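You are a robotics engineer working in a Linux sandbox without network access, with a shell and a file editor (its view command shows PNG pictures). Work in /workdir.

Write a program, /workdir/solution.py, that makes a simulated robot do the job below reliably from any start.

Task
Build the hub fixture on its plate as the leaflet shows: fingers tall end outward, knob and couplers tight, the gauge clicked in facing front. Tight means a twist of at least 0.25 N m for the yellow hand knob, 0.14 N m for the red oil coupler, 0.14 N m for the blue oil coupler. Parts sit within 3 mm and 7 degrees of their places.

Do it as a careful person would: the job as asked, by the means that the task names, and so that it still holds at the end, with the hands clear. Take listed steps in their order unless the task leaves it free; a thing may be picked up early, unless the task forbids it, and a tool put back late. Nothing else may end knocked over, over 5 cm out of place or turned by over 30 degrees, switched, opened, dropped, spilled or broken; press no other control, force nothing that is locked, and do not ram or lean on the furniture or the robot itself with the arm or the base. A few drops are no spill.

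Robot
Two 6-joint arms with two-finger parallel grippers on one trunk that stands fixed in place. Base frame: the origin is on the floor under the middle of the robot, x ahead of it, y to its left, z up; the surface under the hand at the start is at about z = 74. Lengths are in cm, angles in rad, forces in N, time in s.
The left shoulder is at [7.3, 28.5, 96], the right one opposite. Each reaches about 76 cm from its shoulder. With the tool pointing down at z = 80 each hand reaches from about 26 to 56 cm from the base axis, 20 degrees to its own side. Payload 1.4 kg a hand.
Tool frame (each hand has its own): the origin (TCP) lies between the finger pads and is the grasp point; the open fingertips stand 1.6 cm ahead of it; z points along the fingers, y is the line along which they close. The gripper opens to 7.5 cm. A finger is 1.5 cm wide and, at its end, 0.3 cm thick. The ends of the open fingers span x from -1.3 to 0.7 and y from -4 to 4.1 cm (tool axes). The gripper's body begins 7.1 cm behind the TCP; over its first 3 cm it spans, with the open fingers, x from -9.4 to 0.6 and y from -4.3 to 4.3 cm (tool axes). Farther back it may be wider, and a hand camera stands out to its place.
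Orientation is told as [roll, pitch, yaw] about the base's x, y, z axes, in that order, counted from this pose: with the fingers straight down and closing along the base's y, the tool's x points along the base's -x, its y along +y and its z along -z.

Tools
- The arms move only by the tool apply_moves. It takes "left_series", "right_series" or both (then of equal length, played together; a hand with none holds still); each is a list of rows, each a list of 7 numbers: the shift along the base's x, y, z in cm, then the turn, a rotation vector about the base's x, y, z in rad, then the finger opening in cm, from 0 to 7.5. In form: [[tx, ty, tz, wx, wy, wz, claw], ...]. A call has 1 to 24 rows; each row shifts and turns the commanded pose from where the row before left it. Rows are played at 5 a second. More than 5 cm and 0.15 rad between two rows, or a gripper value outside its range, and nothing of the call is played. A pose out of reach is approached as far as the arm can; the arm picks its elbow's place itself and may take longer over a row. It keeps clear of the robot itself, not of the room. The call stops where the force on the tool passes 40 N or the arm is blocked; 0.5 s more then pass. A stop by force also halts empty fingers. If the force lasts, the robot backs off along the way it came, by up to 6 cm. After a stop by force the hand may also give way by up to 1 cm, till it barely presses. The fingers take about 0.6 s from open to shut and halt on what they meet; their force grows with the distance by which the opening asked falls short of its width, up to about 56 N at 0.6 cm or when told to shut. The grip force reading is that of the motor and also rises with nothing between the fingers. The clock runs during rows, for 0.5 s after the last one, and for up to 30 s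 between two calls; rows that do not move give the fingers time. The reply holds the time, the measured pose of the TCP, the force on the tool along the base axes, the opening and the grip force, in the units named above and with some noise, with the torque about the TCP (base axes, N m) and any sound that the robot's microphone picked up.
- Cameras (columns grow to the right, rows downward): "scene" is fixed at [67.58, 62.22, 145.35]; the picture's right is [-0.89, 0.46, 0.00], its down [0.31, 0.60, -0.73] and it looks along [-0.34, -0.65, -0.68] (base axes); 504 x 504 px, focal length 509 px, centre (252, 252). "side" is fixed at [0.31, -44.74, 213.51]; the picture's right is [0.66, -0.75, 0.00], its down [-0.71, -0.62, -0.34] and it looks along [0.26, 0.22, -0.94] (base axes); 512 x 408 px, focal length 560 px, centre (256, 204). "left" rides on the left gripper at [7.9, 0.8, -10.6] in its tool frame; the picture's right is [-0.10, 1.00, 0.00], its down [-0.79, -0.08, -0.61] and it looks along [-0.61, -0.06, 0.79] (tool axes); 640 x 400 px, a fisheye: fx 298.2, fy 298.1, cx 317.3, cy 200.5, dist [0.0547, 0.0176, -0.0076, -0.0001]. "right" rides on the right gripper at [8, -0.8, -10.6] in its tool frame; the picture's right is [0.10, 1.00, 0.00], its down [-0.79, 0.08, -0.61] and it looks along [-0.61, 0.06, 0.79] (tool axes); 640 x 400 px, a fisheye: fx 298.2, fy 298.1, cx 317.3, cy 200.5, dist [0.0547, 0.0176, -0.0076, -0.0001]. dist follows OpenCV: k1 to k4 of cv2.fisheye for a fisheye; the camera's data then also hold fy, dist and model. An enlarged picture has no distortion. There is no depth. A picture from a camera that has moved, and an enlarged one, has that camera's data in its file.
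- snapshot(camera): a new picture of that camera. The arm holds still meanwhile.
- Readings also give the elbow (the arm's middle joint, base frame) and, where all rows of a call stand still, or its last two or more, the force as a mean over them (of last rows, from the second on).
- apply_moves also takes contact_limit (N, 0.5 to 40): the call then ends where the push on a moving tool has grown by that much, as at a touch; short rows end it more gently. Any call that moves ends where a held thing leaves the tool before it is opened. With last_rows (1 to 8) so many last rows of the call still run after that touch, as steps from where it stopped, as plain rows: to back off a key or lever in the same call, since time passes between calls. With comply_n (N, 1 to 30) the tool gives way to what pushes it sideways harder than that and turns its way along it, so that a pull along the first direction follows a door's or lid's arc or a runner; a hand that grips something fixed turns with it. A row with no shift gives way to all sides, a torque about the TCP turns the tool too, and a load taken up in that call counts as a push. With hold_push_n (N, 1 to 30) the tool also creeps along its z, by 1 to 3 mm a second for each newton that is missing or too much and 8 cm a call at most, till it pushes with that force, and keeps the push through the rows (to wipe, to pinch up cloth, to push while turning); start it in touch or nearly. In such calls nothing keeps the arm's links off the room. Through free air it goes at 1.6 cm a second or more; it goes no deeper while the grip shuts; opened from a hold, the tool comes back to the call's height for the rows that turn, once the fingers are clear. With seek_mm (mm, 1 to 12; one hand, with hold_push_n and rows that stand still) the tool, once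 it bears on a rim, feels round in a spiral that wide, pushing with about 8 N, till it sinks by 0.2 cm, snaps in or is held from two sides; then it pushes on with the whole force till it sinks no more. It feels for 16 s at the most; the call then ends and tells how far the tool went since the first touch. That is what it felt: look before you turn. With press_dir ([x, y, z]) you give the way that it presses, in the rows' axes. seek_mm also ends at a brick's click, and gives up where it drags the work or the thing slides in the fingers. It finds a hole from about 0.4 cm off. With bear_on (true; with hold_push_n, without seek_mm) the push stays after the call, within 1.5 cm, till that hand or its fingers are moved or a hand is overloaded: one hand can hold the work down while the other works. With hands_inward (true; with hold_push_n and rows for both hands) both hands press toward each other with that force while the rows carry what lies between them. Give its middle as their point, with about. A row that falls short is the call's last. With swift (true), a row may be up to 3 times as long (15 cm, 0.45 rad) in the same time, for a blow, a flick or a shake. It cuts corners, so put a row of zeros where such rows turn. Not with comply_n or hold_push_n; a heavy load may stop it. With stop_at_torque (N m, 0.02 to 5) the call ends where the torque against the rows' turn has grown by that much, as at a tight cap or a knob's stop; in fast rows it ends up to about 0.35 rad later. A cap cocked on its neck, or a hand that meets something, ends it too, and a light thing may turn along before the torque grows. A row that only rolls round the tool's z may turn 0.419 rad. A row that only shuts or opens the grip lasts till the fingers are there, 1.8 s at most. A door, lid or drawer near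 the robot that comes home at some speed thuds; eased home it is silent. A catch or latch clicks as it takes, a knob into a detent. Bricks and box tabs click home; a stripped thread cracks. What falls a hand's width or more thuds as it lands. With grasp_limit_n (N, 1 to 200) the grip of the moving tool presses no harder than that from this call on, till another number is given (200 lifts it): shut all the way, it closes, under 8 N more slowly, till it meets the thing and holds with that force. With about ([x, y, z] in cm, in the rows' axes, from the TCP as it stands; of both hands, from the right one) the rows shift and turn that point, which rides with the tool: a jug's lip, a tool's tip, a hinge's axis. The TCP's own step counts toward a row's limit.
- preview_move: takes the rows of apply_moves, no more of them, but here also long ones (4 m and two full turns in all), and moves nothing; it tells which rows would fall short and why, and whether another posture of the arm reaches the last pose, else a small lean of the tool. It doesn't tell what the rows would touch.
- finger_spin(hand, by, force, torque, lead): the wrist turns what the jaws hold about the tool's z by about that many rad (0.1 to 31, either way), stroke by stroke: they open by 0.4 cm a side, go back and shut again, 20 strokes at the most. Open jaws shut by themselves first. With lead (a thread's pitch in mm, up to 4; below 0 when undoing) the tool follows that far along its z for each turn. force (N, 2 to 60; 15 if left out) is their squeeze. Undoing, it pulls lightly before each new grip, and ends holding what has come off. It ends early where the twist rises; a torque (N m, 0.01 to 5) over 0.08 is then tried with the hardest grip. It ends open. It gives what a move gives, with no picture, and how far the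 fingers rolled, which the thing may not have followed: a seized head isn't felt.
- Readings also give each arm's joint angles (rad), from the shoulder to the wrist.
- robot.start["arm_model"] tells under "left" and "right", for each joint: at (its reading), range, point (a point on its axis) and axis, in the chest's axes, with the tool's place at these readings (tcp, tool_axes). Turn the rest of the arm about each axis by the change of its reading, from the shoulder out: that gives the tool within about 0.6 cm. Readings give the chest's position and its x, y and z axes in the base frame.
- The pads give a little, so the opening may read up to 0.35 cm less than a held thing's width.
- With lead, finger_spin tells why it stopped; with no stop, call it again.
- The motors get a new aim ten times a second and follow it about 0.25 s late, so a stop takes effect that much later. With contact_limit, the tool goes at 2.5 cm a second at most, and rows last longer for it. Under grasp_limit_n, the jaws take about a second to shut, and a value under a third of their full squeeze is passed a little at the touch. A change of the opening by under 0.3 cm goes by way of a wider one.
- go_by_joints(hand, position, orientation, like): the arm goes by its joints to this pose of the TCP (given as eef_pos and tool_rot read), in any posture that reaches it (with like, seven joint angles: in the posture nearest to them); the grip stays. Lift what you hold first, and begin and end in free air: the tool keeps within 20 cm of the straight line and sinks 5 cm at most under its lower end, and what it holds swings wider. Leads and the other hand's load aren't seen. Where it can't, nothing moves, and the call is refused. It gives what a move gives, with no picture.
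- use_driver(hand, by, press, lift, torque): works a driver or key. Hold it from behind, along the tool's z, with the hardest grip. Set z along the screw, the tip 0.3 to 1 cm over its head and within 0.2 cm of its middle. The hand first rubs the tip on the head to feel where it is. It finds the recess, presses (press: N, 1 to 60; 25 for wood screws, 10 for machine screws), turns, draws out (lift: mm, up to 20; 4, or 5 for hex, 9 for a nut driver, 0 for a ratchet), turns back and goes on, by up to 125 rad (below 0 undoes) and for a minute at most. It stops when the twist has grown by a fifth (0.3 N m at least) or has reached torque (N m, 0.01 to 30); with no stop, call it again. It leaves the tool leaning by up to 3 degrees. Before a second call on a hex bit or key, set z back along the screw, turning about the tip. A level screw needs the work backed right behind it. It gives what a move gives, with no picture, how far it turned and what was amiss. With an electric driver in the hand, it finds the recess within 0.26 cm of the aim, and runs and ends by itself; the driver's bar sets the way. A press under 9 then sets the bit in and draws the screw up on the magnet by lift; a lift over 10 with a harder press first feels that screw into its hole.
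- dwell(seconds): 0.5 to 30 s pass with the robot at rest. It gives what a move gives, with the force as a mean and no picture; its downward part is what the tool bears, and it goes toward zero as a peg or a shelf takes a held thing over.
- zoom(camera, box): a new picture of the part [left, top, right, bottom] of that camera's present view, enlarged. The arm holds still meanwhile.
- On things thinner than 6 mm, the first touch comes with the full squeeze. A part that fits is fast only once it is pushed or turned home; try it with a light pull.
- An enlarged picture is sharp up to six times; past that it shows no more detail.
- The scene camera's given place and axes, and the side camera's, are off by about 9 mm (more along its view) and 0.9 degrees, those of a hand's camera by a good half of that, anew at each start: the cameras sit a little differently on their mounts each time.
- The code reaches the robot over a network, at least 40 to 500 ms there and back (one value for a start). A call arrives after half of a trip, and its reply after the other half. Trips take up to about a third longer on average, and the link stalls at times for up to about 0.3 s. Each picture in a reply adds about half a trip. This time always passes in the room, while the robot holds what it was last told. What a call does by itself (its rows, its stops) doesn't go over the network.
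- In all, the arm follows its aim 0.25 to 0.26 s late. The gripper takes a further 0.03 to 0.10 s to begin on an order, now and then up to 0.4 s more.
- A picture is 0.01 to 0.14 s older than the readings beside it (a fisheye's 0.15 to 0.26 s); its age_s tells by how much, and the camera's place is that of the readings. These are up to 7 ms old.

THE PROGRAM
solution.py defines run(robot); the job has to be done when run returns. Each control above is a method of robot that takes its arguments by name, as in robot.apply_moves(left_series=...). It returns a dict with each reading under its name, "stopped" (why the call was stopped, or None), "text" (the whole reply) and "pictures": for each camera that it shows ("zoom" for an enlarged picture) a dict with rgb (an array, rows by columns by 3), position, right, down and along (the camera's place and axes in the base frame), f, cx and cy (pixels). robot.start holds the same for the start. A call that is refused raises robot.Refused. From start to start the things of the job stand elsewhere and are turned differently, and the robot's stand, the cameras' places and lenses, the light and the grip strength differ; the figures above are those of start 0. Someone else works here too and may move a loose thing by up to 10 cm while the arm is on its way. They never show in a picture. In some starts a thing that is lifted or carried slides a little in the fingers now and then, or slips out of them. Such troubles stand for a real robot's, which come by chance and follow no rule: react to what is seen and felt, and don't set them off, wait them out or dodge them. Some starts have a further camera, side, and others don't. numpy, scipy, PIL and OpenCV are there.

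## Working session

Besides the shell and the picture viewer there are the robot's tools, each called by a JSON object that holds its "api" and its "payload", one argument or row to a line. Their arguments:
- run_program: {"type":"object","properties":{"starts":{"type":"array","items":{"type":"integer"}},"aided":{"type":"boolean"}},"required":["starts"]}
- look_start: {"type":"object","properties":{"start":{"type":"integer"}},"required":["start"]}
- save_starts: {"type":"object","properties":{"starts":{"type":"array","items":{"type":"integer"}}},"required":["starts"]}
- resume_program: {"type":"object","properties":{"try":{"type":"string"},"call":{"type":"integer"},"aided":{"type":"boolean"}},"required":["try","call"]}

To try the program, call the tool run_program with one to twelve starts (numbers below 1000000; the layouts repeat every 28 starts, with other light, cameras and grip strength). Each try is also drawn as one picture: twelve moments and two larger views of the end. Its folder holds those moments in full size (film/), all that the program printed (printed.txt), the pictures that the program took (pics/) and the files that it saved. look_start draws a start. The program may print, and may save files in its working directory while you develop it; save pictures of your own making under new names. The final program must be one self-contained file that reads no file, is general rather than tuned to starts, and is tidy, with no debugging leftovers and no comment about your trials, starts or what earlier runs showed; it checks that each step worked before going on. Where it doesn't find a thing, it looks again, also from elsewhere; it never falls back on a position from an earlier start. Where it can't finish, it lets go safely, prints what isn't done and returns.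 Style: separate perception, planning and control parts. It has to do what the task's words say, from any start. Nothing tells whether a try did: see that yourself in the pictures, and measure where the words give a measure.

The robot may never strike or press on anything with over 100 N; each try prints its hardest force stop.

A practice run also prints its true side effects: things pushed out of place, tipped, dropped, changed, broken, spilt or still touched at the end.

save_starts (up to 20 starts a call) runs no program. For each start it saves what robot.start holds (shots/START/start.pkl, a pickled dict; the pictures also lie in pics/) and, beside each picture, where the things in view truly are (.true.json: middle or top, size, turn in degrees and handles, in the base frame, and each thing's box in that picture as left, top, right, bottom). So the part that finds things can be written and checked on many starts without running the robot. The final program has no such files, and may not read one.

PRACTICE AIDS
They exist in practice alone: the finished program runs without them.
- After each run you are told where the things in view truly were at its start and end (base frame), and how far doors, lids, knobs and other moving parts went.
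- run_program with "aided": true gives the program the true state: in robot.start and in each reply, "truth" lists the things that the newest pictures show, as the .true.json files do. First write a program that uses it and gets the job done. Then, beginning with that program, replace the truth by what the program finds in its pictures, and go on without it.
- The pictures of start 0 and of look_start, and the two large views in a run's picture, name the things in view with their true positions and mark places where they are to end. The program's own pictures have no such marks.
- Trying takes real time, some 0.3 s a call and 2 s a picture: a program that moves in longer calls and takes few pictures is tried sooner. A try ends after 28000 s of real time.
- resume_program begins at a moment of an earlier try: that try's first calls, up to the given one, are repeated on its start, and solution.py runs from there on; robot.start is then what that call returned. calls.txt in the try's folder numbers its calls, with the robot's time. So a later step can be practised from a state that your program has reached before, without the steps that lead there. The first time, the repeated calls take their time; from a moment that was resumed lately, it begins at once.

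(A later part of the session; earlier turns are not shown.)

```bash
cd /workdir; cat src/m_screwing* src/n_run*; cat dev/hooks.py dev/lib.py dev/mk.sh dev/ed.py dev/sum.py dev/L.sh dev/at.py
```

```text
class Wrench:
    """Turns a part in the hand about its upright axis, stroke by stroke."""

    STEP = 7.5 * DEG

    def __init__(self, scene, load, seat):
        self.load, self.arm, self.seat, self.tool = load, load.arm, seat, load.tool_for(seat)
        self.opening, self.needed = min(OPEN, load.width + 1.7), TIGHT[load.kind]
        self.height, self.angle, self.idle = load.height_over(seat), 0.0, [0.06]
        back, forth = (self._reach(scene, sign) for sign in (1, -1))
        steps = min(20, back + forth)
        steps -= steps % 6 if load.kind.period and steps >= 6 else 0
        self.last = -self.STEP * round(steps * forth / max(1, back + forth))
        self.first = self.last + self.STEP * steps
        log("span", self.first / DEG, self.last / DEG)  #D

    def _joints(self, angle, height):
        return self.arm.linkage.joints(shifted(turned(self.tool, about_z(angle), self.seat[:3, 3]), height * UP))

    def _reach(self, scene, sign):
        """For how many steps the open hand can swing this way."""
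        for steps, height in itertools.product(range(1, 21), (self.height, -0.2)):
            joints = self._joints(sign * steps * self.STEP, height)
            if joint_margin(joints) < 0.06 or posture_room(scene, self.arm.linkage, joints, self.opening,
                                                           skip=[self.load.part], enough=0.1) < 0:
                return steps - 1
        return 20

    def swing(self, angle, push=0.0, free=False, **options):
        angles = np.linspace(self.angle, angle, 1 + max(1, round(abs(angle - self.angle) / self.STEP)))[1:]
        try:
            self.arm.follow([self._joints(each, self.height - push) for each in angles], free=free, **options)
        finally:
            self.angle = yaw_of(self.arm.tool @ inverse(self.tool))

    def catch(self):
        """Start the thread and try it with a light pull; gives whether it holds."""
        self.swing(min(self.first, self.last + 75 * DEG), 0.6)
        self.swing(self.last, 0.7)
        self.height = min(self.height, self.load.height_over(self.seat))
        self.swing(self.last, -1.4)
        risen = self.load.height_over(self.seat) - self.height
        log("catch", self.height, risen, self.arm.reply[self.arm.side + "_ft_force"])  #D
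        self.swing(self.last if risen < 0.65 else 0.0, 0 if risen < 0.65 else -1.4)
        return risen < 0.65

    def regrip(self):
        self.arm.lift = 0.0
        self.arm.grip(self.opening)
        self.swing(self.first, free=True)
        self.arm.grip(0)
        if not self.load.gripped:
            raise Trouble(f"the pads do not find the {self.load.kind.name}")

    @property
    def twist(self):
        """The torque that the part bears, less what the joints' friction adds to the reading."""
        return self.arm.torque - np.median(self.idle)

    def stroke(self):
        """Turn as far as the hand can; gives whether the part has begun to resist."""
        start, resists = self.angle, False
        try:
            self.swing(self.last, 0.3, stop_at_torque=self.needed + 0.1)
            resists = self.twist > self.needed
            self.idle += [] if resists else [self.arm.torque]
        except Stopped:
            resists = True
        self.height = max(0.0, self.height - PITCH * (start - self.angle) / FULL)
        log("stroke", self.angle / DEG, self.height, (self.load.frame - self.seat)[:3, 3], self.arm.torque, self.arm.gap)  #D
        return resists

    def tighten(self):
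        """Go on in small steps until the twist is well over what is needed or the pads slip; gives the twist."""
        twists = []
        if self.angle < self.last + 20 * DEG:
            self.regrip()
        for aim in np.arange(self.angle - 4 * DEG, self.last, -4 * DEG)[:10]:
            self.swing(aim)
            twists.append(self.twist)
            if len(twists) > 1 and min(twists[-2:]) > 1.4 * self.needed + 0.08:
                break
            if len(twists) > 3 and max(twists[-2:]) < 0.6 * self.needed:
                break
        log("tighten", np.array(twists), np.median(self.idle))  #D
        return max(map(min, twists, twists[1:]), default=0.0)

    def run_home(self):
        """Screw the part down and tighten it; gives the twist that it has borne."""
        for _ in range(math.ceil(FULL * (self.height / PITCH + 4) / max(self.first - self.last, self.STEP))):
            self.regrip()
            twist = self.tighten() if self.stroke() else 0.0
            if twist > 1.25 * self.needed + 0.04:
                return twist
        raise Trouble(f"the {self.load.kind.name} does not come tight")


class Fitter(Handler):
    """Putting parts into their seats and seeing that they sit."""

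    def sight_fixture(self, view, point):
        """The small motion that takes the fixture, near a point, to where this picture shows it."""
        frame = pose(point)
        shape, others = self.scene.assembly(frame)
        fit = fit_shape(view, shape, frame, [0.2, 0.2, 0.15, 0.004, 0.004, 0.005], reaches_for(view, point, 0.6), others)
        note(view, "base", [(shape, fit.frame)], fit.support, fit.count, others=others)  #D
        log("base", fit.support, fit.count, twist_of(inverse(frame) @ fit.frame))  #D
        return fit.frame @ inverse(frame) if fit.support > 0.4 else np.eye(4)

    def line_up(self, hold):
        """Bring the load over its seat; gives the seat as the camera sees it from there."""
        load, rim = self.load, RIMS[self.load.kind][0]
        self.bring(hold.frame, rim + 1.3)
        view = load.arm.look(carry(hold.frame, (0, 0, rim + 1.0)), max(13, 3.5 * load.kind.radius))
        self.sight_load(view)
        seat = pose(hold.site.frame[:3, 3], hold.frame[:3, :3])
        return self.sight_fixture(view, carry(seat, (0, 0, rim))) @ seat

    def stir(self, seat, height, radius, spin):
        """Rub the load round on what it rests on, aiming at this height above the seat."""
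        load, shares = self.load, np.linspace(0, 1, 17)[1:]
        frames = [seat @ upright(size * radius * math.cos(angle), size * radius * math.sin(angle), 0,
                                 size * spin * math.sin(1.5 * angle))
                  for size, angle in zip(np.minimum(1, 1.3 * np.sin(math.pi * shares)), 2 * FULL * shares)]
        load.arm.follow([load.arm.linkage.joints(load.tool_for(frame, height)) for frame in frames], free=False)

    def enter(self, seat, rim, attempts):
        """Come down on a rim this high above the seat, farther out with each attempt; gives whether the load passes."""
        load, arm, bias = self.load, self.load.arm, np.zeros(3)
        if load.height_over(seat) > rim + 2:
            arm.glide(load.tool_for(seat, rim + 0.7), 0.8, free=False)
        for attempt in attempts:
            angle, radius = 2.4 * attempt, 0.07 * math.sqrt(max(0, attempt - 1))
            aim = np.array([radius * math.cos(angle), radius * math.sin(angle), 0])
            arm.descend(load.tool_for(shifted(seat, aim + bias)), rim + 0.7, rim - 0.8, free=False)
            miss = (load.frame - seat)[:3, 3]
            log("  dab", rim, aim[:2], miss - rim * UP, twist_of(inverse(seat) @ load.frame)[3:] / DEG, arm.reply[arm.side + "_ft_force"])  #D
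            if miss[2] > rim + 0.6:
                return False
            if miss[2] > rim - 0.42:
                bias -= 0.6 * (miss - aim) * (1, 1, 0)
                self.stir(shifted(seat, aim + bias), rim - 0.8, 0.25, 2.5 * DEG * (load.kind.period > 1))
                log("  stir", rim, aim[:2], (load.frame - seat)[:3, 3] - rim * UP, twist_of(inverse(seat) @ load.frame)[3:] / DEG, arm.reply[arm.side + "_ft_force"])  #D
            if load.height_over(seat) < rim - 0.42:
                return True
        return False

    def bottom_out(self, seat):
        """Push the load down lightly, wiggling it if it sticks; gives whether it has reached the seat."""
        load = self.load
        load.arm.glide(load.tool_for(seat, -0.7), 0.4, free=False)
        for depth in (1.0, 1.6):
            if load.height_over(seat) > 0.3:
                self.stir(seat, -depth, 0.2, 1.5 * DEG)
        log("after", twist_of(inverse(seat) @ load.frame), load.arm.reply[load.arm.side + "_ft_force"])  #D
        return load.height_over(seat) < 0.45

    def click_in(self, seat):
        """Press the load home until it is heard to latch, and try it with a light pull."""
        load, arm = self.load, self.load.arm
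        for push in (7, 14, 22):
            arm.lift = -push
            arm.glide(load.tool_for(seat), free=False)
            if arm.sounds:
                break
        home = load.height_over(seat)
        for arm.lift in (0.0, load.kind.weight + 4):
            arm.glide(load.tool_for(seat), free=False)
        log("click", push, arm.sounds, home, load.height_over(seat), arm.reply[arm.side + "_ft_force"])  #D
        arm.lift = load.kind.weight
        return load.height_over(seat) < home + 0.03 * push + 0.5

    def insert(self, hold):
        """Lower the load into its seat and let go of it."""
        load = self.load
        for round_ in range(3):
            seat, load.arm.sounds = self.line_up(hold), 0
            if (all(self.enter(seat, rim, range(4 * round_, 4 * round_ + 4)) for rim in RIMS[load.kind])
                    and self.bottom_out(seat) and (load.kind is not GAUGE or self.click_in(seat))):
                return self.release(hold.opening, hold.site.rise)
            load.arm.rise(self.clearance(load))
        raise Trouble(f"the {load.kind.name} does not go in")

    def screw_in(self, hold):
        """Start the load on its thread, screw it down and tighten it."""
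        load, arm = self.load, self.load.arm
        for round_ in range(5):
            seat = self.line_up(hold)
            self.enter(seat, RIMS[load.kind][0], range(2 * round_, 2 * round_ + 2))
            arm.glide(load.tool_for(seat), 0.4, free=False)
            wrench = Wrench(self.scene, load, seat)
            if wrench.catch():
                self.load = None
                load.part.move(hold.site.frame)
                twist = wrench.run_home()
                print(f"{load.kind.name} tightened to {twist:.2f} N m")
                arm.grip(wrench.opening)
                return arm.rise(hold.site.rise)
            arm.rise(self.clearance(load))
        raise Trouble(f"the thread of the {load.kind.name} does not catch")

    def seen_at(self, arm, part):
        """How a part that should be in its seat appears from where the arm stands: its support and its offset."""
        kind, others = part.kind, self.scene.outlines([part, self.scene.fixed["beam"]])
        view = arm.look(part.middle, max(12, 3 * kind.radius))
        seat = self.sight_fixture(view, part.middle) @ part.frame
        spin = 0.3 if kind is KNOB else 0.02
        fit = fit_shape(view, kind.shape, seat, level_stiffness(seat, 0.04, 0.3, 0.02, spin),
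                        reaches_for(view, part.middle, 0.6), others)
        note(view, "seated", [(kind.shape, fit.frame)], fit.support, fit.count, others=others)  #D
        log("seated", kind.name, fit.support, fit.count, twist_of(inverse(seat) @ fit.frame))  #D
        return fit.support * (fit.count > 20), inverse(seat) @ fit.frame

    def check(self, arm, part):
        """Make sure that a part sits in its seat, from other sides too if in doubt; else it is loose or lost again."""
        best = (0.0, None)
        for swing in (None, 0, 60 * DEG, -60 * DEG):
            if swing is not None:
                joints = plan_view(self.scene, arm.linkage, carry(part.frame, (0, 0, part.kind.height)), 20, 60 * DEG,
                                   swing, skip=[part])
                if joints is None:
                    continue
                self.travel(arm, joints)
            support, offset = self.seen_at(arm, part)
            if support > 0.5 and np.linalg.norm(offset[:3, 3]) < 0.28 and lean_of(offset) < 4 * DEG:
                part.fitted = True
                return
            best = max(best, (support, offset), key=lambda entry: entry[0])
        if best[0] > 0.55:
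            part.move(part.frame @ best[1])
        else:
            self.forget(part)
        raise Trouble(f"the {part.kind.name} does not sit in its place")


class Builder(Fitter):
    """Goes through the leaflet's steps in their order."""

    def plan(self, kind):
        """The next move for a part of this kind, and the seat that it is meant for."""
        for seat in self.scene.open_seats(kind):
            target = Site(self.scene, kind, seat, seat=True)
            move = plan_move(self.arms, self.scene.loose(kind), target)
            if move.take:
                return move, target
        for part in self.scene.loose(kind):
            self.forget(part)
        raise Trouble(f"no way is found to bring a {kind.name} to its place")

    def advance(self, kind):
        """Bring one part of this kind to its seat, or to a spot from where that can be done."""
        if not self.scene.loose(kind):
            self.search()
            if not self.scene.loose(kind):
                raise Trouble(f"no {kind.name} is to be found")
        move, target = self.plan(kind)
        arm, part = move.take.arm, move.take.site.part
        log("== plan", kind.name, move.cost, arm.side, move.take.opening, "tilt", math.acos(min(1, -(move.leave.frame @ move.leave.grip.tool)[2, 2])) / DEG, move.take.grip.cost, "up", (move.leave.frame - move.leave.site.frame)[2, 3], "roll", lean_of(move.leave.frame) / DEG, "direct" if move.leave.site is target else "relay", part.frame[:3, 3], lean_of(part.frame) / DEG)  #D
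        try:
            if not self.take(move.take):
                return
            if move.leave.site is not target:
                return self.set_down(move.leave.frame, move.leave.opening)
            (self.screw_in if kind in TIGHT else self.insert)(move.leave)
            part.move(target.frame)
            self.check(arm, part)
        except Trouble:
            part.failed.append(move.take.grip.tool)
            raise

    def step(self, kind):
        """Fit all parts of a kind, getting over troubles as long as they are not too many."""
        troubled = False
        for _ in range(10 + 4 * COUNTS[kind]):
            try:
                if troubled:
                    self.recover()
                troubled = False
                if not self.scene.open_seats(kind):
                    return
                checkpoint(self)  #D
                self.advance(kind)
            except Trouble as trouble:
                print(f"{kind.name}: {trouble}")
                log("!!", trouble)  #D
                troubled = True
        if self.scene.open_seats(kind):
            raise Trouble(f"giving up on the {kind.name}")

    def build(self):
        self.survey()
        for kind in SEATS:
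            self.step(kind)

    def withdraw(self):
        """Leave nothing in the hands and take both arms away from the work."""
        if self.load:
            self.last_seen = None
            self.recover()
        for arm in sorted(self.arms, key=lambda arm: arm is not self.busy):
            self.park(arm)

    def undone(self):
        if "plate" not in self.scene.fixed:
            return [kind.name for kind in SEATS]
        return [f"{len(self.scene.open_seats(kind))} x {kind.name}" for kind in SEATS if self.scene.open_seats(kind)]


def run(robot):
    Spy.robot, robot = robot, Spy()  #D
    builder = Builder(robot)
    for stage in (builder.build, builder.withdraw):
        try:
            stage()
        except (Trouble, robot.Refused) as trouble:
            print(trouble)
    undone = builder.undone()
    print("not done: " + ", ".join(undone) if undone else "the fixture is built")
import pickle,time,os
np.set_printoptions(precision=3,suppress=True,linewidth=200)
_notes=[0]
def note(view,tag,items,*info,others=()):
    im=cv2.resize(view.rgb[...,::-1],None,fx=1,fy=1);im=cv2.LUT(im,(255*(np.arange(256)/255)**0.8).astype(np.uint8))
    for k,(shape,frame) in enumerate(items):
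        if frame is None: continue
        _,px,_,_=seen_edges(view,shape,inverse(view.frame)@frame,others)
        for p in px: cv2.circle(im,(int(round(p[0]*16)),int(round(p[1]*16))),13,[(0,255,0),(0,0,255),(255,0,255),(0,255,255)][k%4],-1,cv2.LINE_AA,4)
    cv2.putText(im,f'{_notes[0]} c{Spy.calls} {tag} '+' '.join(f'{x:.2f}' if isinstance(x,float) else str(x) for x in info),(4,18),0,0.6,(0,255,255),2)
    os.makedirs('n',exist_ok=True);cv2.imwrite(f'n/{_notes[0]:03d}_{tag.replace(" ","_")}.jpg',im);raw=dict(jpg=cv2.imencode('.jpg',view.rgb,[cv2.IMWRITE_JPEG_QUALITY,96,cv2.IMWRITE_JPEG_SAMPLING_FACTOR,cv2.IMWRITE_JPEG_SAMPLING_FACTOR_444])[1],call=Spy.calls,frames=[f for _,f in items],side=view.linkage and view.linkage.mirror,errors=view.linkage and view.linkage.errors,**{k:getattr(view,k) for k in 'height width focal centre distortion given frame joints gap table_hues'.split()});pickle.dump(raw,open(f'n/{_notes[0]:03d}.pkl','wb'));_notes[0]+=1
def log(*a):
    with open('log.txt','a') as f: print(f'[{Spy.calls}]',*[f'{x:.2f}' if isinstance(x,float) else x for x in a],file=f)
class Spy:
    calls=0;robot=None
    def __getattr__(self,name):
        if name.startswith('__'): raise AttributeError(name)
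        f=getattr(Spy.robot,name)
        if not callable(f) or name=='Refused': return f
        def call(**k):
            r=f(**k);Spy.calls+=1
            if r.get('stopped'): log('  stopped:',name,r['stopped'])
            if r.get('heard'): log('  heard:',r['heard'])
            return r
        return call
_named={k:v for k,v in globals().items() if isinstance(v,(Shape,Kind))}
_named.update({k+'.shape':v.shape for k,v in list(_named.items()) if isinstance(v,Kind)})
_ids={id(v):k for k,v in _named.items()}
class _P(pickle.Pickler):
    def persistent_id(self,o):
        if isinstance(o,View): o.forget()
        if isinstance(o,Spy): return 'spy'
        if isinstance(o,type) and o.__name__ in globals() and globals()[o.__name__] is o: return 'class:'+o.__name__
        return _ids.get(id(o))
class _U(pickle.Unpickler):
    def persistent_load(self,k): return Spy() if k=='spy' else globals()[k[6:]] if k.startswith('class:') else _named[k]
def checkpoint(state,tag=''):
    with open(f'state_{Spy.calls}.pkl','wb') as f: _P(f).dump((Spy.calls,state))
    log('checkpoint',tag,'cpu',time.process_time(),'MB',__import__('resource').getrusage(0).ru_maxrss//1024,time.strftime('%H:%M:%S'))
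def restore(path):
    Spy.calls,state=_U(open(path,'rb')).load();return state
import glob,os,sys,pickle,json,time
exec(''.join(open(f).read() for f in sorted(glob.glob('/workdir/src/*.py'))+['/workdir/dev/hooks.py']))
def load_pic(path):
    p=json.load(open(path+'.json'));p['rgb']=cv2.imread(path+'.png')[...,::-1];return p
def overlay(view,items,scale=1,others=(),img=None):
    im=cv2.resize(view.rgb[...,::-1],None,fx=scale,fy=scale,interpolation=cv2.INTER_CUBIC) if img is None else img
    for k,(shape,frame) in enumerate(items):
        _,px,_,_=seen_edges(view,shape,inverse(view.frame)@frame,others)
        for p in (px+0.5)*scale-0.5: cv2.circle(im,(int(round(p[0]*16)),int(round(p[1]*16))),12,[(0,255,0),(0,0,255),(255,0,255),(0,255,255)][k%4],-1,cv2.LINE_AA,4)
    return im
def tile(ims,out,cols=3,size=None):
    if size: ims=[cv2.resize(a,None,fx=size/max(a.shape[:2]),fy=size/max(a.shape[:2]),interpolation=cv2.INTER_AREA) for a in ims]
    h=max(a.shape[0] for a in ims);w=max(a.shape[1] for a in ims)
    ims=[cv2.copyMakeBorder(a,0,h-a.shape[0],0,w-a.shape[1],0) for a in ims]
    while len(ims)%cols: ims.append(np.zeros_like(ims[0]))
    cv2.imwrite(out,np.vstack([np.hstack(ims[k:k+cols]) for k in range(0,len(ims),cols)]))
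def label(im,t): cv2.putText(im,str(t),(4,16),0,0.5,(0,255,255),1);return im
def load_log(path):
    d=pickle.load(open(path,'rb'));Ls={}
    for k,x in d['links'].items(): L=Linkage.__new__(Linkage);L.__dict__.update(x);Ls[k]=L
    V=[]
    for t,x in d['views']:
        x.pop('tone',None);v=View.__new__(View);v.__dict__.update(x);v.linkage=Ls[v.side];v.locate();v.tag=t;v.forget();V.append(v)
    d['V']=V;d['L']=Ls;return d
def last_state(run):
    return restore(max(glob.glob(f'/workdir/runs/{run}/state_*.pkl'),key=lambda p:int(p.split('_')[-1][:-4])))
def pic_view(run,num,w,side=None):
    f=glob.glob(f'/workdir/runs/{run}/pics/{num:03d}_*.png')[0][:-4];p=load_pic(f);v=View(p)
    arms=[a for a in w.arms if side in (None,a.side)]
    if f.split('_')[-1] in ('left','right'): arms=[a for a in w.arms if a.side==f.split('_')[-1]]
    a=max(arms,key=lambda a:-np.abs(a.linkage.told_pose(a.linkage.told_joints(v.given@inverse(a.linkage.told_mount)))@a.linkage.told_mount-v.given).max()+0.01*joint_margin(a.linkage.told_joints(v.given@inverse(a.linkage.told_mount))))
    v.linkage=a.linkage;v.joints=a.linkage.told_joints(v.given@inverse(a.linkage.told_mount));v.table_hues=table_hues(v,a.table_hues);v.locate();return v

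def raw_view(run,num,b=None):
    d=pickle.load(open(glob.glob(f'/workdir/runs/{run}*')[0]+f'/n/{num:03d}.pkl','rb'));v=View.__new__(View);v.__dict__.update(d);v.rgb=cv2.imdecode(d['jpg'],1);v.forget()
    b=b or state_before(run,d['call']);v.linkage=b.arms[0 if d['side']>0 else 1].linkage;v.linkage.adopt(d['errors']);v.locate();v.b=b;return v
def state_before(run,call):
    fs=sorted(glob.glob(glob.glob(f'/workdir/runs/{run}*')[0]+'/state_*.pkl'),key=lambda p:int(p.split('_')[-1][:-4]))
    return restore(([f for f in fs if int(f.split('_')[-1][:-4])<call] or fs[:1])[-1])
def note_at(run,call,tag):
    d=glob.glob(f'/workdir/runs/{run}*')[0]
    for f in sorted(glob.glob(d+f'/n/*_{tag}.jpg')):
        n=int(f.split('/')[-1][:3])
        if pickle.load(open(d+f'/n/{n:03d}.pkl','rb'))['call']==call: return n
#!/bin/bash
cd /workdir; cat src/*.py "$@" > solution.py; python -m py_compile solution.py && wc -l solution.py
def sub(f,a,b,n=1):
    import glob
    f=glob.glob('/workdir/src/'+f+'_*.py')[0] if len(f)==1 else f
    s=open(f).read();assert s.count(a)>=1,(f,a);assert n==0 or s.count(a)==1,('many',f,a);open(f,'w').write(s.replace(a,b))
def cut(f,a,b,new):
    import glob
    f=glob.glob('/workdir/src/'+f+'_*.py')[0] if len(f)==1 else f
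    s=open(f).read();assert s.count(a)==1,(f,a,s.count(a));i=s.index(a);j=s.index(b,i+len(a)) if b else len(s);open(f,'w').write(s[:i]+new+s[j:])
# sum.py prefix: short digest of the logs of the runs with that prefix
import sys,glob,re,os
for run in sorted(glob.glob('/workdir/runs/'+sys.argv[1]+'*')):
    if not os.path.exists(run+'/log.txt'): continue
    L=open(run+'/log.txt').read().split('\n');out=[];seen=[]
    for l in L:
        c=l.split(']')[0][1:];r=l[len(c)+3:]
        if r.startswith('== plan'):
            m=re.match(r'== plan (\D+) ([\d.]+) (\w)\w+ .* tilt ([\d.]+) ([\d.]+) up (\S+) roll (\S+) (direct|relay).*\] (\S+)',r)
            out.append(f" |{c} {m[1][:3]}{m[3].upper()}{float(m[4]):.0f}{'X' if float(m[5])>2 else 'h'*round(float(m[5])/.35)}{'^' if float(m[6])>.1 else ''}{'~%.0f'%float(m[7]) if float(m[7])>1 else ''}{'_' if float(m[9])>30 else ''}{'>' if m[8]=='relay' else ''}:")
        elif r.startswith('  dab'): out.append('d')
        elif r.startswith('  stir'): out.append('s')
        elif r.startswith('catch'): out.append('c')
        elif r.startswith('tighten'): out.append('T')
        elif r.startswith('seated'): out.append('v')
        elif r.startswith('!!'):
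            t=re.sub(r'the |finger |stopped in row|\(.*?\)|;.*','',r[3:])[:28]
            if out and out[-1].endswith(t+'>'): out[-1]=out[-1].replace(' <',' <+',1)
            else: out.append(f' <{c} {t}>')
        elif r.startswith('  heard'): out.append(f' ({r[9:30]})')
        elif r.startswith('missing') and '[]' not in r and r not in seen: seen.append(r);out.append(f' <{c} {r}>')
    print(os.path.basename(run),re.sub(r'(ds){2,}',lambda m:f'ds*{len(m[0])//2}',''.join(out)))
L () 
{ 
    awk -v a=$2 -v b=$3 '{c=substr($1,2)+0} c>=a && c<=b' runs/037_start$1/log.txt | grep -v checkpoint | cut -c1-${4:-160} | sed 's/  */ /g; s/the commanded.*//';
    echo ---
}
# at.py cols size run:call[:tag] ... : tile the annotated pictures taken at these calls
import sys,glob,cv2,pickle,numpy as np
cols,size=int(sys.argv[1]),int(sys.argv[2]);ims=[];run=None
for a in sys.argv[3:]:
    p=a.split(':')
    if p[0]:
        run=glob.glob('/workdir/runs/'+p[0].replace('/','_start')+'*')[0]
        idx=[(pickle.load(open(f[:f.rindex('/')+4]+'.pkl','rb'))['call'],f) for f in sorted(glob.glob(run+'/n/*.jpg'))]
    for c in p[1].split(','):
        lo,hi=(c.split('-')*2)[:2]
        ims+=[cv2.imread(f) for k,f in idx if int(lo)<=k<=int(hi) and (len(p)<3 or p[2] in f.split('/')[-1])]
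ims=[cv2.resize(a,None,fx=size/max(a.shape[:2]),fy=size/max(a.shape[:2]),interpolation=cv2.INTER_AREA) for a in ims[:30]]
h=max(a.shape[0] for a in ims);w=max(a.shape[1] for a in ims);ims=[cv2.copyMakeBorder(a,0,h-a.shape[0],0,w-a.shape[1],0) for a in ims]
while len(ims)%cols: ims.append(np.zeros_like(ims[0]))
cv2.imwrite('/workdir/w/a.png',np.vstack([np.hstack(ims[k:k+cols]) for k in range(0,len(ims),cols)]))
```

```bash
cd /workdir; python dev/sum.py 037; cat w/seats.py; cat w/held_test.py; cat w/scan_test.py; ls runs | tail -30; df -h . | tail -1
```

```text
037_start29  |81 dowR0:dv |97 dowR8:dv |114 bodR24:ddv |132 finR0:dv |148 finR0:dv |164 finR0:dv |180 finR0: <187 cannot be put there as it is> |198 finR16:dsvv |218 finR0:dv |234 finR0h:dv |252 finR44>: |255 finR49>: |270 finR24:dv |287 finR29>: |289 finR34h>: |291 finR24h>: <295 fingers do not get round fin> |296 finR29hh>: <300 fingers do not get round fin> |301 finR0h>: |303 finR8hh>: <307 fingers do not get round fin> |308 finR24>: <312 fingers do not get round fin> |313 finR44h>: |315 finR44h>: |317 finR24h>: <321 fingers do not get round fin> |322 finR44h>: <326 fingers do not get round fin> |327 finR49h>: |329 finR34>: |331 finR29hh>: <335 fingers do not get round fin> |336 finR44h>: <340 fingers do not get round fin> |341 finR24>: |343 finR8hh>: <347 fingers do not get round fin> |348 finR16h>: <352 fingers do not get round fin> |353 finR24>: |368 finR24:dsv |387 pinR16:dv |403 pinR16:dv |419 sprR16:dv |435 colR24:ddv |453 conR0^:dv |469 knoL0>: |484 knoR0:dcTv <572 knob does not sit in its pla> |573 knoR24: <579  5 : force on tool passed it> <583 while putting aside:  6 : ar> <584  6 : arm was blocked > <596 right arm does not get where> <678 missing ['knob']> <++++++++678 no knob is to be found>
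037_start32  |82 dowR29:dsv |99 dowL0:dv |116 bodL29:ds*5dds*4dds*4 <166 body does not go in> |177 bodL29: <185  19 : held thing left tool> <276 missing ['body']> <++++++++++354 no body is to be found> <1223 right arm does not get where>
037_start34  <+112 no way is found to bring a d> |192 dowR0:dv <++++++++++++++210 no way is found to bring a d>
037_start35  |76 dowR29:dv |92 dowL34:ds*2v |112 bodL24:ddv |130 finR24:ds*2v |150 finR24:dsv |167 finR24:ds*2dv |187 finR24:dv |204 finR10:dv |220 finR8:dv |238 finR24>: |253 finR24:dv |271 finR16>: |285 finL24: <288 is not where it was> |292 finL24: <295 is not where it was> |300 finL24: <303 is not where it was> |308 finL24: <311 is not where it was> |316 finL24: <319 is not where it was> |324 finL24: <327 is not where it was> |332 finL24: <335 is not where it was> |340 finL24: <343 is not where it was> |348 finL24: <351 is not where it was> |356 finL24: <359 is not where it was> |364 finL24: <367 is not where it was> |372 finL24: <375 is not where it was> |380 finL24: <383 is not where it was> |388 finL24:ds*9dv |435 pinL29:dsv |452 pinL16:dv |469 sprR10:dv |486 colL24:ddsv |506 conL24^:dv |523 knoL24:dcTv |610 redR0:ds*2cTv |667 bluR0:ds*2cds*2cTv |733 gauR16:d (snap)v
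037_start37  |79 dowR24:dv |95 dowR39:ds*3dv |117 bodL34>: <120 body is not where it was> |124 bodL29>: |138 bodR34:ds*2v |159 finR34h:dsvv |179 finR34h:dsdvv |199 finR30^~6:dv |215 finR16>: |229 finR30^~6:dvv |248 finR39: |250 finR39>: |264 finR20:dv |281 finR49>: (thud) <289  9 : held thing left tool> |297 finR34h>: |312 finL34:dv |333 finR16h>: |348 finR24: <351 is not where it was> |355 finR24:dv <+++++++++++++++++++++++++++372 no way is found to bring a t>
037_start41  |78 dowL39^:ds*2v |98 dowL24:dv |114 bodL34:ddv |132 finR29>: |147 finL39^: <158 is not in hand as it should > |169 finL39h: <179 is not in hand as it should > |190 finL39hh: <197 is not in hand as it should > <198 while putting aside:  1 : he> |203 finR16>: |218 finL39^: <229 is not in hand as it should > <232 while putting aside: is not > |239 finL39^:ds*4 <262 is not in hand as it should > |273 finL39h:ds*8 <308 is not in hand as it should > |319 finL39hh:ds*2v |339 finR39>: |355 finL30^~9:dv |374 finR16>: |390 finL39^:ds*4 <414 is not in hand as it should > |425 finL39h: <435 is not in hand as it should > <438 while putting aside: is not > |445 finL39^: <455 is not in hand as it should > <458 while putting aside: is not > |465 finL39^:ds*8 <501 is not in hand as it should > |512 finL39h: <522 is not in hand as it should > <525 while putting aside: is not > |532 finL39^: <542 is not in hand as it should > <545 while putting aside: is not > |552 finL39^: <562 is not in hand as it should > <565 while putting aside: is not > |572 finL39^:ds*12 <618 does not go in> |629 finL39h:dsdv |649 finR0>: |664 finL28^~3:ds*2v |690 finR0>: |705 finL30^~9: <712 fingers do not get round fin> |713 finL35h^~9:dvv |732 finR16>: |747 finL24:dv |766 finR34>: |782 finR34:dsv <+++++++++++800 no way is found to bring a t>
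037_start44  |83 dowR0:dv |99 dowR29:dv |115 bodR34: <117 body is not where it was> |121 bodR34:ddv |139 finR8:ds*3v |160 finR8: <167 cannot be put there as it is> |178 finR8: <186  7 : held thing left tool> |192 finR24:dsvv |212 finR0:dsv |230 finR10:ds*2v |250 finR29: <258  5 : held thing left tool> |294 finR34>: |309 finR0:dsv |326 finR10hh:dv <++343 no way is found to bring a t> <553 missing ['finger']> <++++++553 no way is found to bring a t> |948 finR34:ds*12 <991 does not go in> |1003 finR16h:ds*12 <1046 does not go in> |1058 finR10^:ds*12 <1103 does not go in> |1115 finR16^: <+++++++++++1117 no way is found to bring a t> |1193 finR24: <++++1197 no way is found to bring a t>
037_start47  |77 dowR34:dv |93 dowL34:ds*2v |113 bodL39: <115 body is not where it was> |119 bodL44: <127  8 : held thing left tool> |136 bodL39:ddv |156 finR49hh^: <167 is not in hand as it should > |178 finR49hh^:ds*4 <200 is not in hand as it should > |211 finR44h^:ds*4 <235 is not in hand as it should > |246 finR44h^: <253 is not in hand as it should > <254 while putting aside:  1 : he> |259 finR49hh^: <270 is not in hand as it should > |281 finR44h^: <291 is not in hand as it should > |302 finR49hh^: <312 is not in hand as it should > <315 while putting aside: is not > |322 finR49hh^:ds*4 <344 is not in hand as it should > <347 while putting aside: is not > |354 finR49hh^:ds*8 <389 is not in hand as it should > |400 finR44h^: <406  5 : held thing left tool> |412 finR49hh^: <423 is not in hand as it should > |434 finR44h^: <445 is not in hand as it should > |456 finR49hh^:ds*4 <478 is not in hand as it should > |489 finR0>: |503 finR49hh^: <513 is not in hand as it should > <516 while putting aside: is not > |523 finR49hh^: <533 is not in hand as it should > |544 finR44h^: |546 finR49hh^: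 <557 is not in hand as it should > <560 while putting aside: is not > |567 finR44h^:ds*4 <591 is not in hand as it should > <597 while putting aside: right a> <600 right arm does not get where> |604 finR49hh^: (thud) <607 right arm does not get where> |608 finR49hh^: <611 right arm does not get where> |612 finR44h^: <615 right arm does not get where> |616 finR8>: <619 right arm does not get where> |620 finR16>: <623 right arm does not get where> |624 finR44h^: <627 right arm does not get where> |628 finR49hh^: <631 right arm does not get where> |632 finR44h^: <635 right arm does not get where> |636 finR49hh^: <639 right arm does not get where> |640 finR44h^: <643 right arm does not get where> |644 finR29>: |659 finR49hh^: <670 is not in hand as it should > <673 while putting aside: is not > |680 finR8>: |694 finR44h^: <701 cannot be put there as it is> |712 finR49hh^:ds*4 <734 is not in hand as it should > |745 finR0>: |759 finR49hh^: <770 is not in hand as it should > <773 while putting aside: is not > |780 finR0>: |795 finR49hh^: <805 is not in hand as it should > <808 while putting aside: is not > |815 finR0>: |829 finR49hh^: <839 is not in hand as it should > <842 while putting aside: is not > |849 finR0>:
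037_start53  |76 dowR24:dv |92 dowR24:dv |108 bodL34: <111 body is not where it was> |115 bodL39:dsddv |135 finR34h: <146 is not in hand as it should > |157 finR34h: <167 is not in hand as it should > |178 finR34h: <188 is not in hand as it should > |199 finR34h: <206 a pose is out of right arm's> |217 finR34h: <227 is not in hand as it should > |238 finR29: <248 is not in hand as it should > |259 finR34h: <270 is not in hand as it should > |281 finR29: <291 is not in hand as it should > |302 finR29: <312 is not in hand as it should > |323 finR29:dvv |341 finR29:dsvv |360 finR29^~3: <371 is not in hand as it should > |382 finR29^~3: <392 is not in hand as it should > |403 finR34h^~3: <413 is not in hand as it should > |424 finR29^~3: <434 is not in hand as it should > |445 finR29^~3: <455 is not in hand as it should > |466 finR29^~3: <476 is not in hand as it should > |487 finR29^~3: <497 is not in hand as it should > |508 finR29^~3: <515 cannot be put there as it is> |526 finR34hh^~3: <536 is not in hand as it should > |547 finR34hh^~3: <557 is not in hand as it should > |568 finR34h^~3:ds*2dvv |591 finR34hh:dsvv |611 finR10:ds*3v |633 finR10:ds*10v |680 finR0>: |695 finR24: <698 is not where it was> |702 finR24:dsdv |721 finR24h>: |735 finR24:dv |755 pinR8>: |769 pinL39: <777 pin cannot be put there as i> |788 pinL39h:dsv <++++++++++++++805 no way is found to bring a p>
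037_start54  |80 dowR0:dv |96 dowR8:dv |112 bodR29:dsdv |131 finR24:dv |147 finR24:dv |163 finR16:dv |179 finR8:dv |195 finR39>: <202 is not in hand as it should > <203 while putting aside:  1 : he> |208 finR34>: |222 finR0:dv |238 finR39>: |254 finR24:dv |274 finR39>: |288 finR24:dv |306 finR34>: |308 finR44>: |322 finR24: <325 is not where it was> |330 finR24:dsv |349 pinR34:dv |365 pinR16:dv |381 sprR16:dsv |398 colR16: <400 collet is not where it was> |404 colR16:ddsv |423 conR16^:dv |439 knoL24>: |454 knoR16:dcTv |541 redR0:ds*2cTv |594 bluR8: <596 blue coupler is not where it> |602 bluR8:ds*2cds*2cds*2cds*2cds*2cTv |707 gauR24:d (snap)v
exec(open('dev/lib.py').read())
pl=pickle.load(open('w/plates2.pkl','rb'))
class A:
    def __init__(s,side): s.side=side;s.linkage=Linkage(side,np.eye(4))
arms=[A('right'),A('left')]
for s in map(int,sys.argv[1].split(',')):
    sc=Scene();sc.set_plate(upright(pl[s][0],pl[s][1],76));sc.fixed['leaflet']=Thing(LEAFLET,sc.plate@pose((15,0,-2)))
    out=[]
    for k,seats in SEATS.items():
        for seat in seats:
            tg=Site(sc,k,sc.plate@seat,seat=True)
            hs=tg.holds(arms,tg.frame)
            def d(h):
                t=h.frame@h.grip.tool
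                return f'{h.arm.side[0]}{round(math.acos(min(1,-t[2,2]))/DEG)}'+('X' if h.grip.cost>=2 else 'h'*round(h.grip.cost/.35))+'^'*int(h.frame[2,3]>tg.frame[2,3]+.1)+(f'~{lean_of(h.frame)/DEG:.0f}' if lean_of(h.frame)>.01 else '')+f'/{h.cost:.1f}'
            out.append(f'{k.name[:3]}:'+(d(hs[0]) if hs else 'NONE'))
            p=Thing(k.shape,sc.plate@seat,k);p.fitted=True;sc.parts.append(p)
    print(s,np.round(pl[s][:2]),' '.join(out))
exec(open('/workdir/dev/lib.py').read())
D=pickle.load(open('/workdir/w/held.pkl','rb'));K={k.name:k for k in SEATS}
def case(d):
    run,n,c,name,x=d;v=raw_view(run,n);tool=v.linkage.tool(v.joints);f=v.frames[0];h=inverse(tool)@f
    taken=pose(carry(inverse(tool),f[:3,3]-np.array(x[2:5])),turn(np.array(x[5:8])*DEG).T@h[:3,:3])
    return v,K[name],taken,tool
def shrink(v,point,scale):
    s=min(1,scale/v.scale_at(point));w,h=round(v.width*s),round(v.height*s);s=w/v.width
    v.rgb=cv2.resize(v.rgb,(w,h),interpolation=cv2.INTER_AREA);v.width,v.height=w,h;v.focal=v.focal*s;v.centre=(v.centre+.5)*s-.5;v.forget()
if __name__=='__main__':
  for scale in (200,60,40):
    R=[]
    for d in D[::2] if len(sys.argv)<2 else D:
        v,k,taken,tool=case(d);shrink(v,carry(tool,TIP),scale)
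        stiffness = stiffness_in(taken, [0.1, 0.06, 0.1, 0.006, 0.03, 0.01])
        stiffness[:3, :3] = level_stiffness(tool @ taken, 0.06, 0.12, 1, 1)[:3, :3]
        g=tool@taken;fit=fit_shape(v,k.shape,g,stiffness,reaches_for(v,g[:3,3],0.3))
        R.append((k.name,fit.support,turn_vector((inverse(tool)@fit.frame)[:3,:3]@taken[:3,:3].T)[1]/DEG,np.linalg.norm((fit.frame-g)[:3,3]),d[0][-2:],d[2]))
    print('scale',scale)
    for name in K:
        r=[x for x in R if x[0]==name]
        if r: print('  ',name,len(r),'support',np.percentile([x[1] for x in r],[0,10,50,90]),'swing',np.percentile([abs(x[2]) for x in r],[50,90,100]),'shift',np.percentile([x[3] for x in r],[50,90,100]),[(x[4],x[5]) for x in r if x[1]<0.6][:6])
__name__='x';exec(open('/workdir/w/held_test.py').read())
L=pickle.load(open('/workdir/w/layouts.pkl','rb'))
scale=float(sys.argv[1]);R=[]
for d in sorted(glob.glob('/workdir/runs/037_*')):
    run=d.split('/')[-1];first=min(int(p.split('_')[-1][:-4]) for p in glob.glob(d+'/state_*.pkl'))
    for f in sorted(glob.glob(d+'/n/*_scan.jpg')):
        n=int(f.split('/')[-1][:3]);v=raw_view(run,n)
        if v.call>first: break
        if not v.frames: continue
        sc=v.b.scene;old=v.frames[0];px=v.centre*0+np.array([v.width,v.height])/2
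        point=v.on_level(px,75.5)
        near=[p for p in sc.parts if np.linalg.norm((p.middle-point)[:2])<p.kind.radius*.6+1.6 and p.kind not in (RED_COUPLER,BLUE_COUPLER,GAUGE) and np.linalg.norm((p.frame-old)[:3,3])<1.0]
        if near: kinds=[near[0].kind];sc.parts.remove(near[0]);point=near[0].middle
        else:
            p=v.project(old[:3,3]).astype(int).clip(0,v.width-1);kinds=[DOWEL,COLLET]
        shrink(v,point,scale);t=time.time()
        s,fr,k=identify(v,sc,v.project(point),kinds)
        R.append((bool(near),k and k.name,float(s),run[-2:],n,k and lean_of(fr)/DEG,time.time()-t,near and np.linalg.norm((fr-near[0].frame)[:3,3])))
for name in K:
    r=[x for x in R if x[0] and x[1]==name]
    if r: print(name,len(r),np.percentile([x[2] for x in r],[0,10,50,90]),[(x[3],x[4],round(x[5]),round(x[2],2)) for x in r if x[7]>0.4 or x[2]<0.62])
print('false',sorted([(round(x[2],2),x[1],x[3],x[4]) for x in R if not x[0]],key=lambda x:-x[0])[:14],len(R),sum(x[6] for x in R))
018_start0
019_start0
020_start0
021_start0
022_start0
023_start0
024_start0
025_start0
026_start0
027_start0
028_start0
029_start0
030_start0
031_start0
032_start0
033_start0
034_start0
035_start0
036_start0
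036_start9
037_start29
037_start32
037_start34
037_start35
037_start37
037_start41
037_start44
037_start47
037_start53
037_start54
/dev/vda        252G  4.7G   77G   6% /
```

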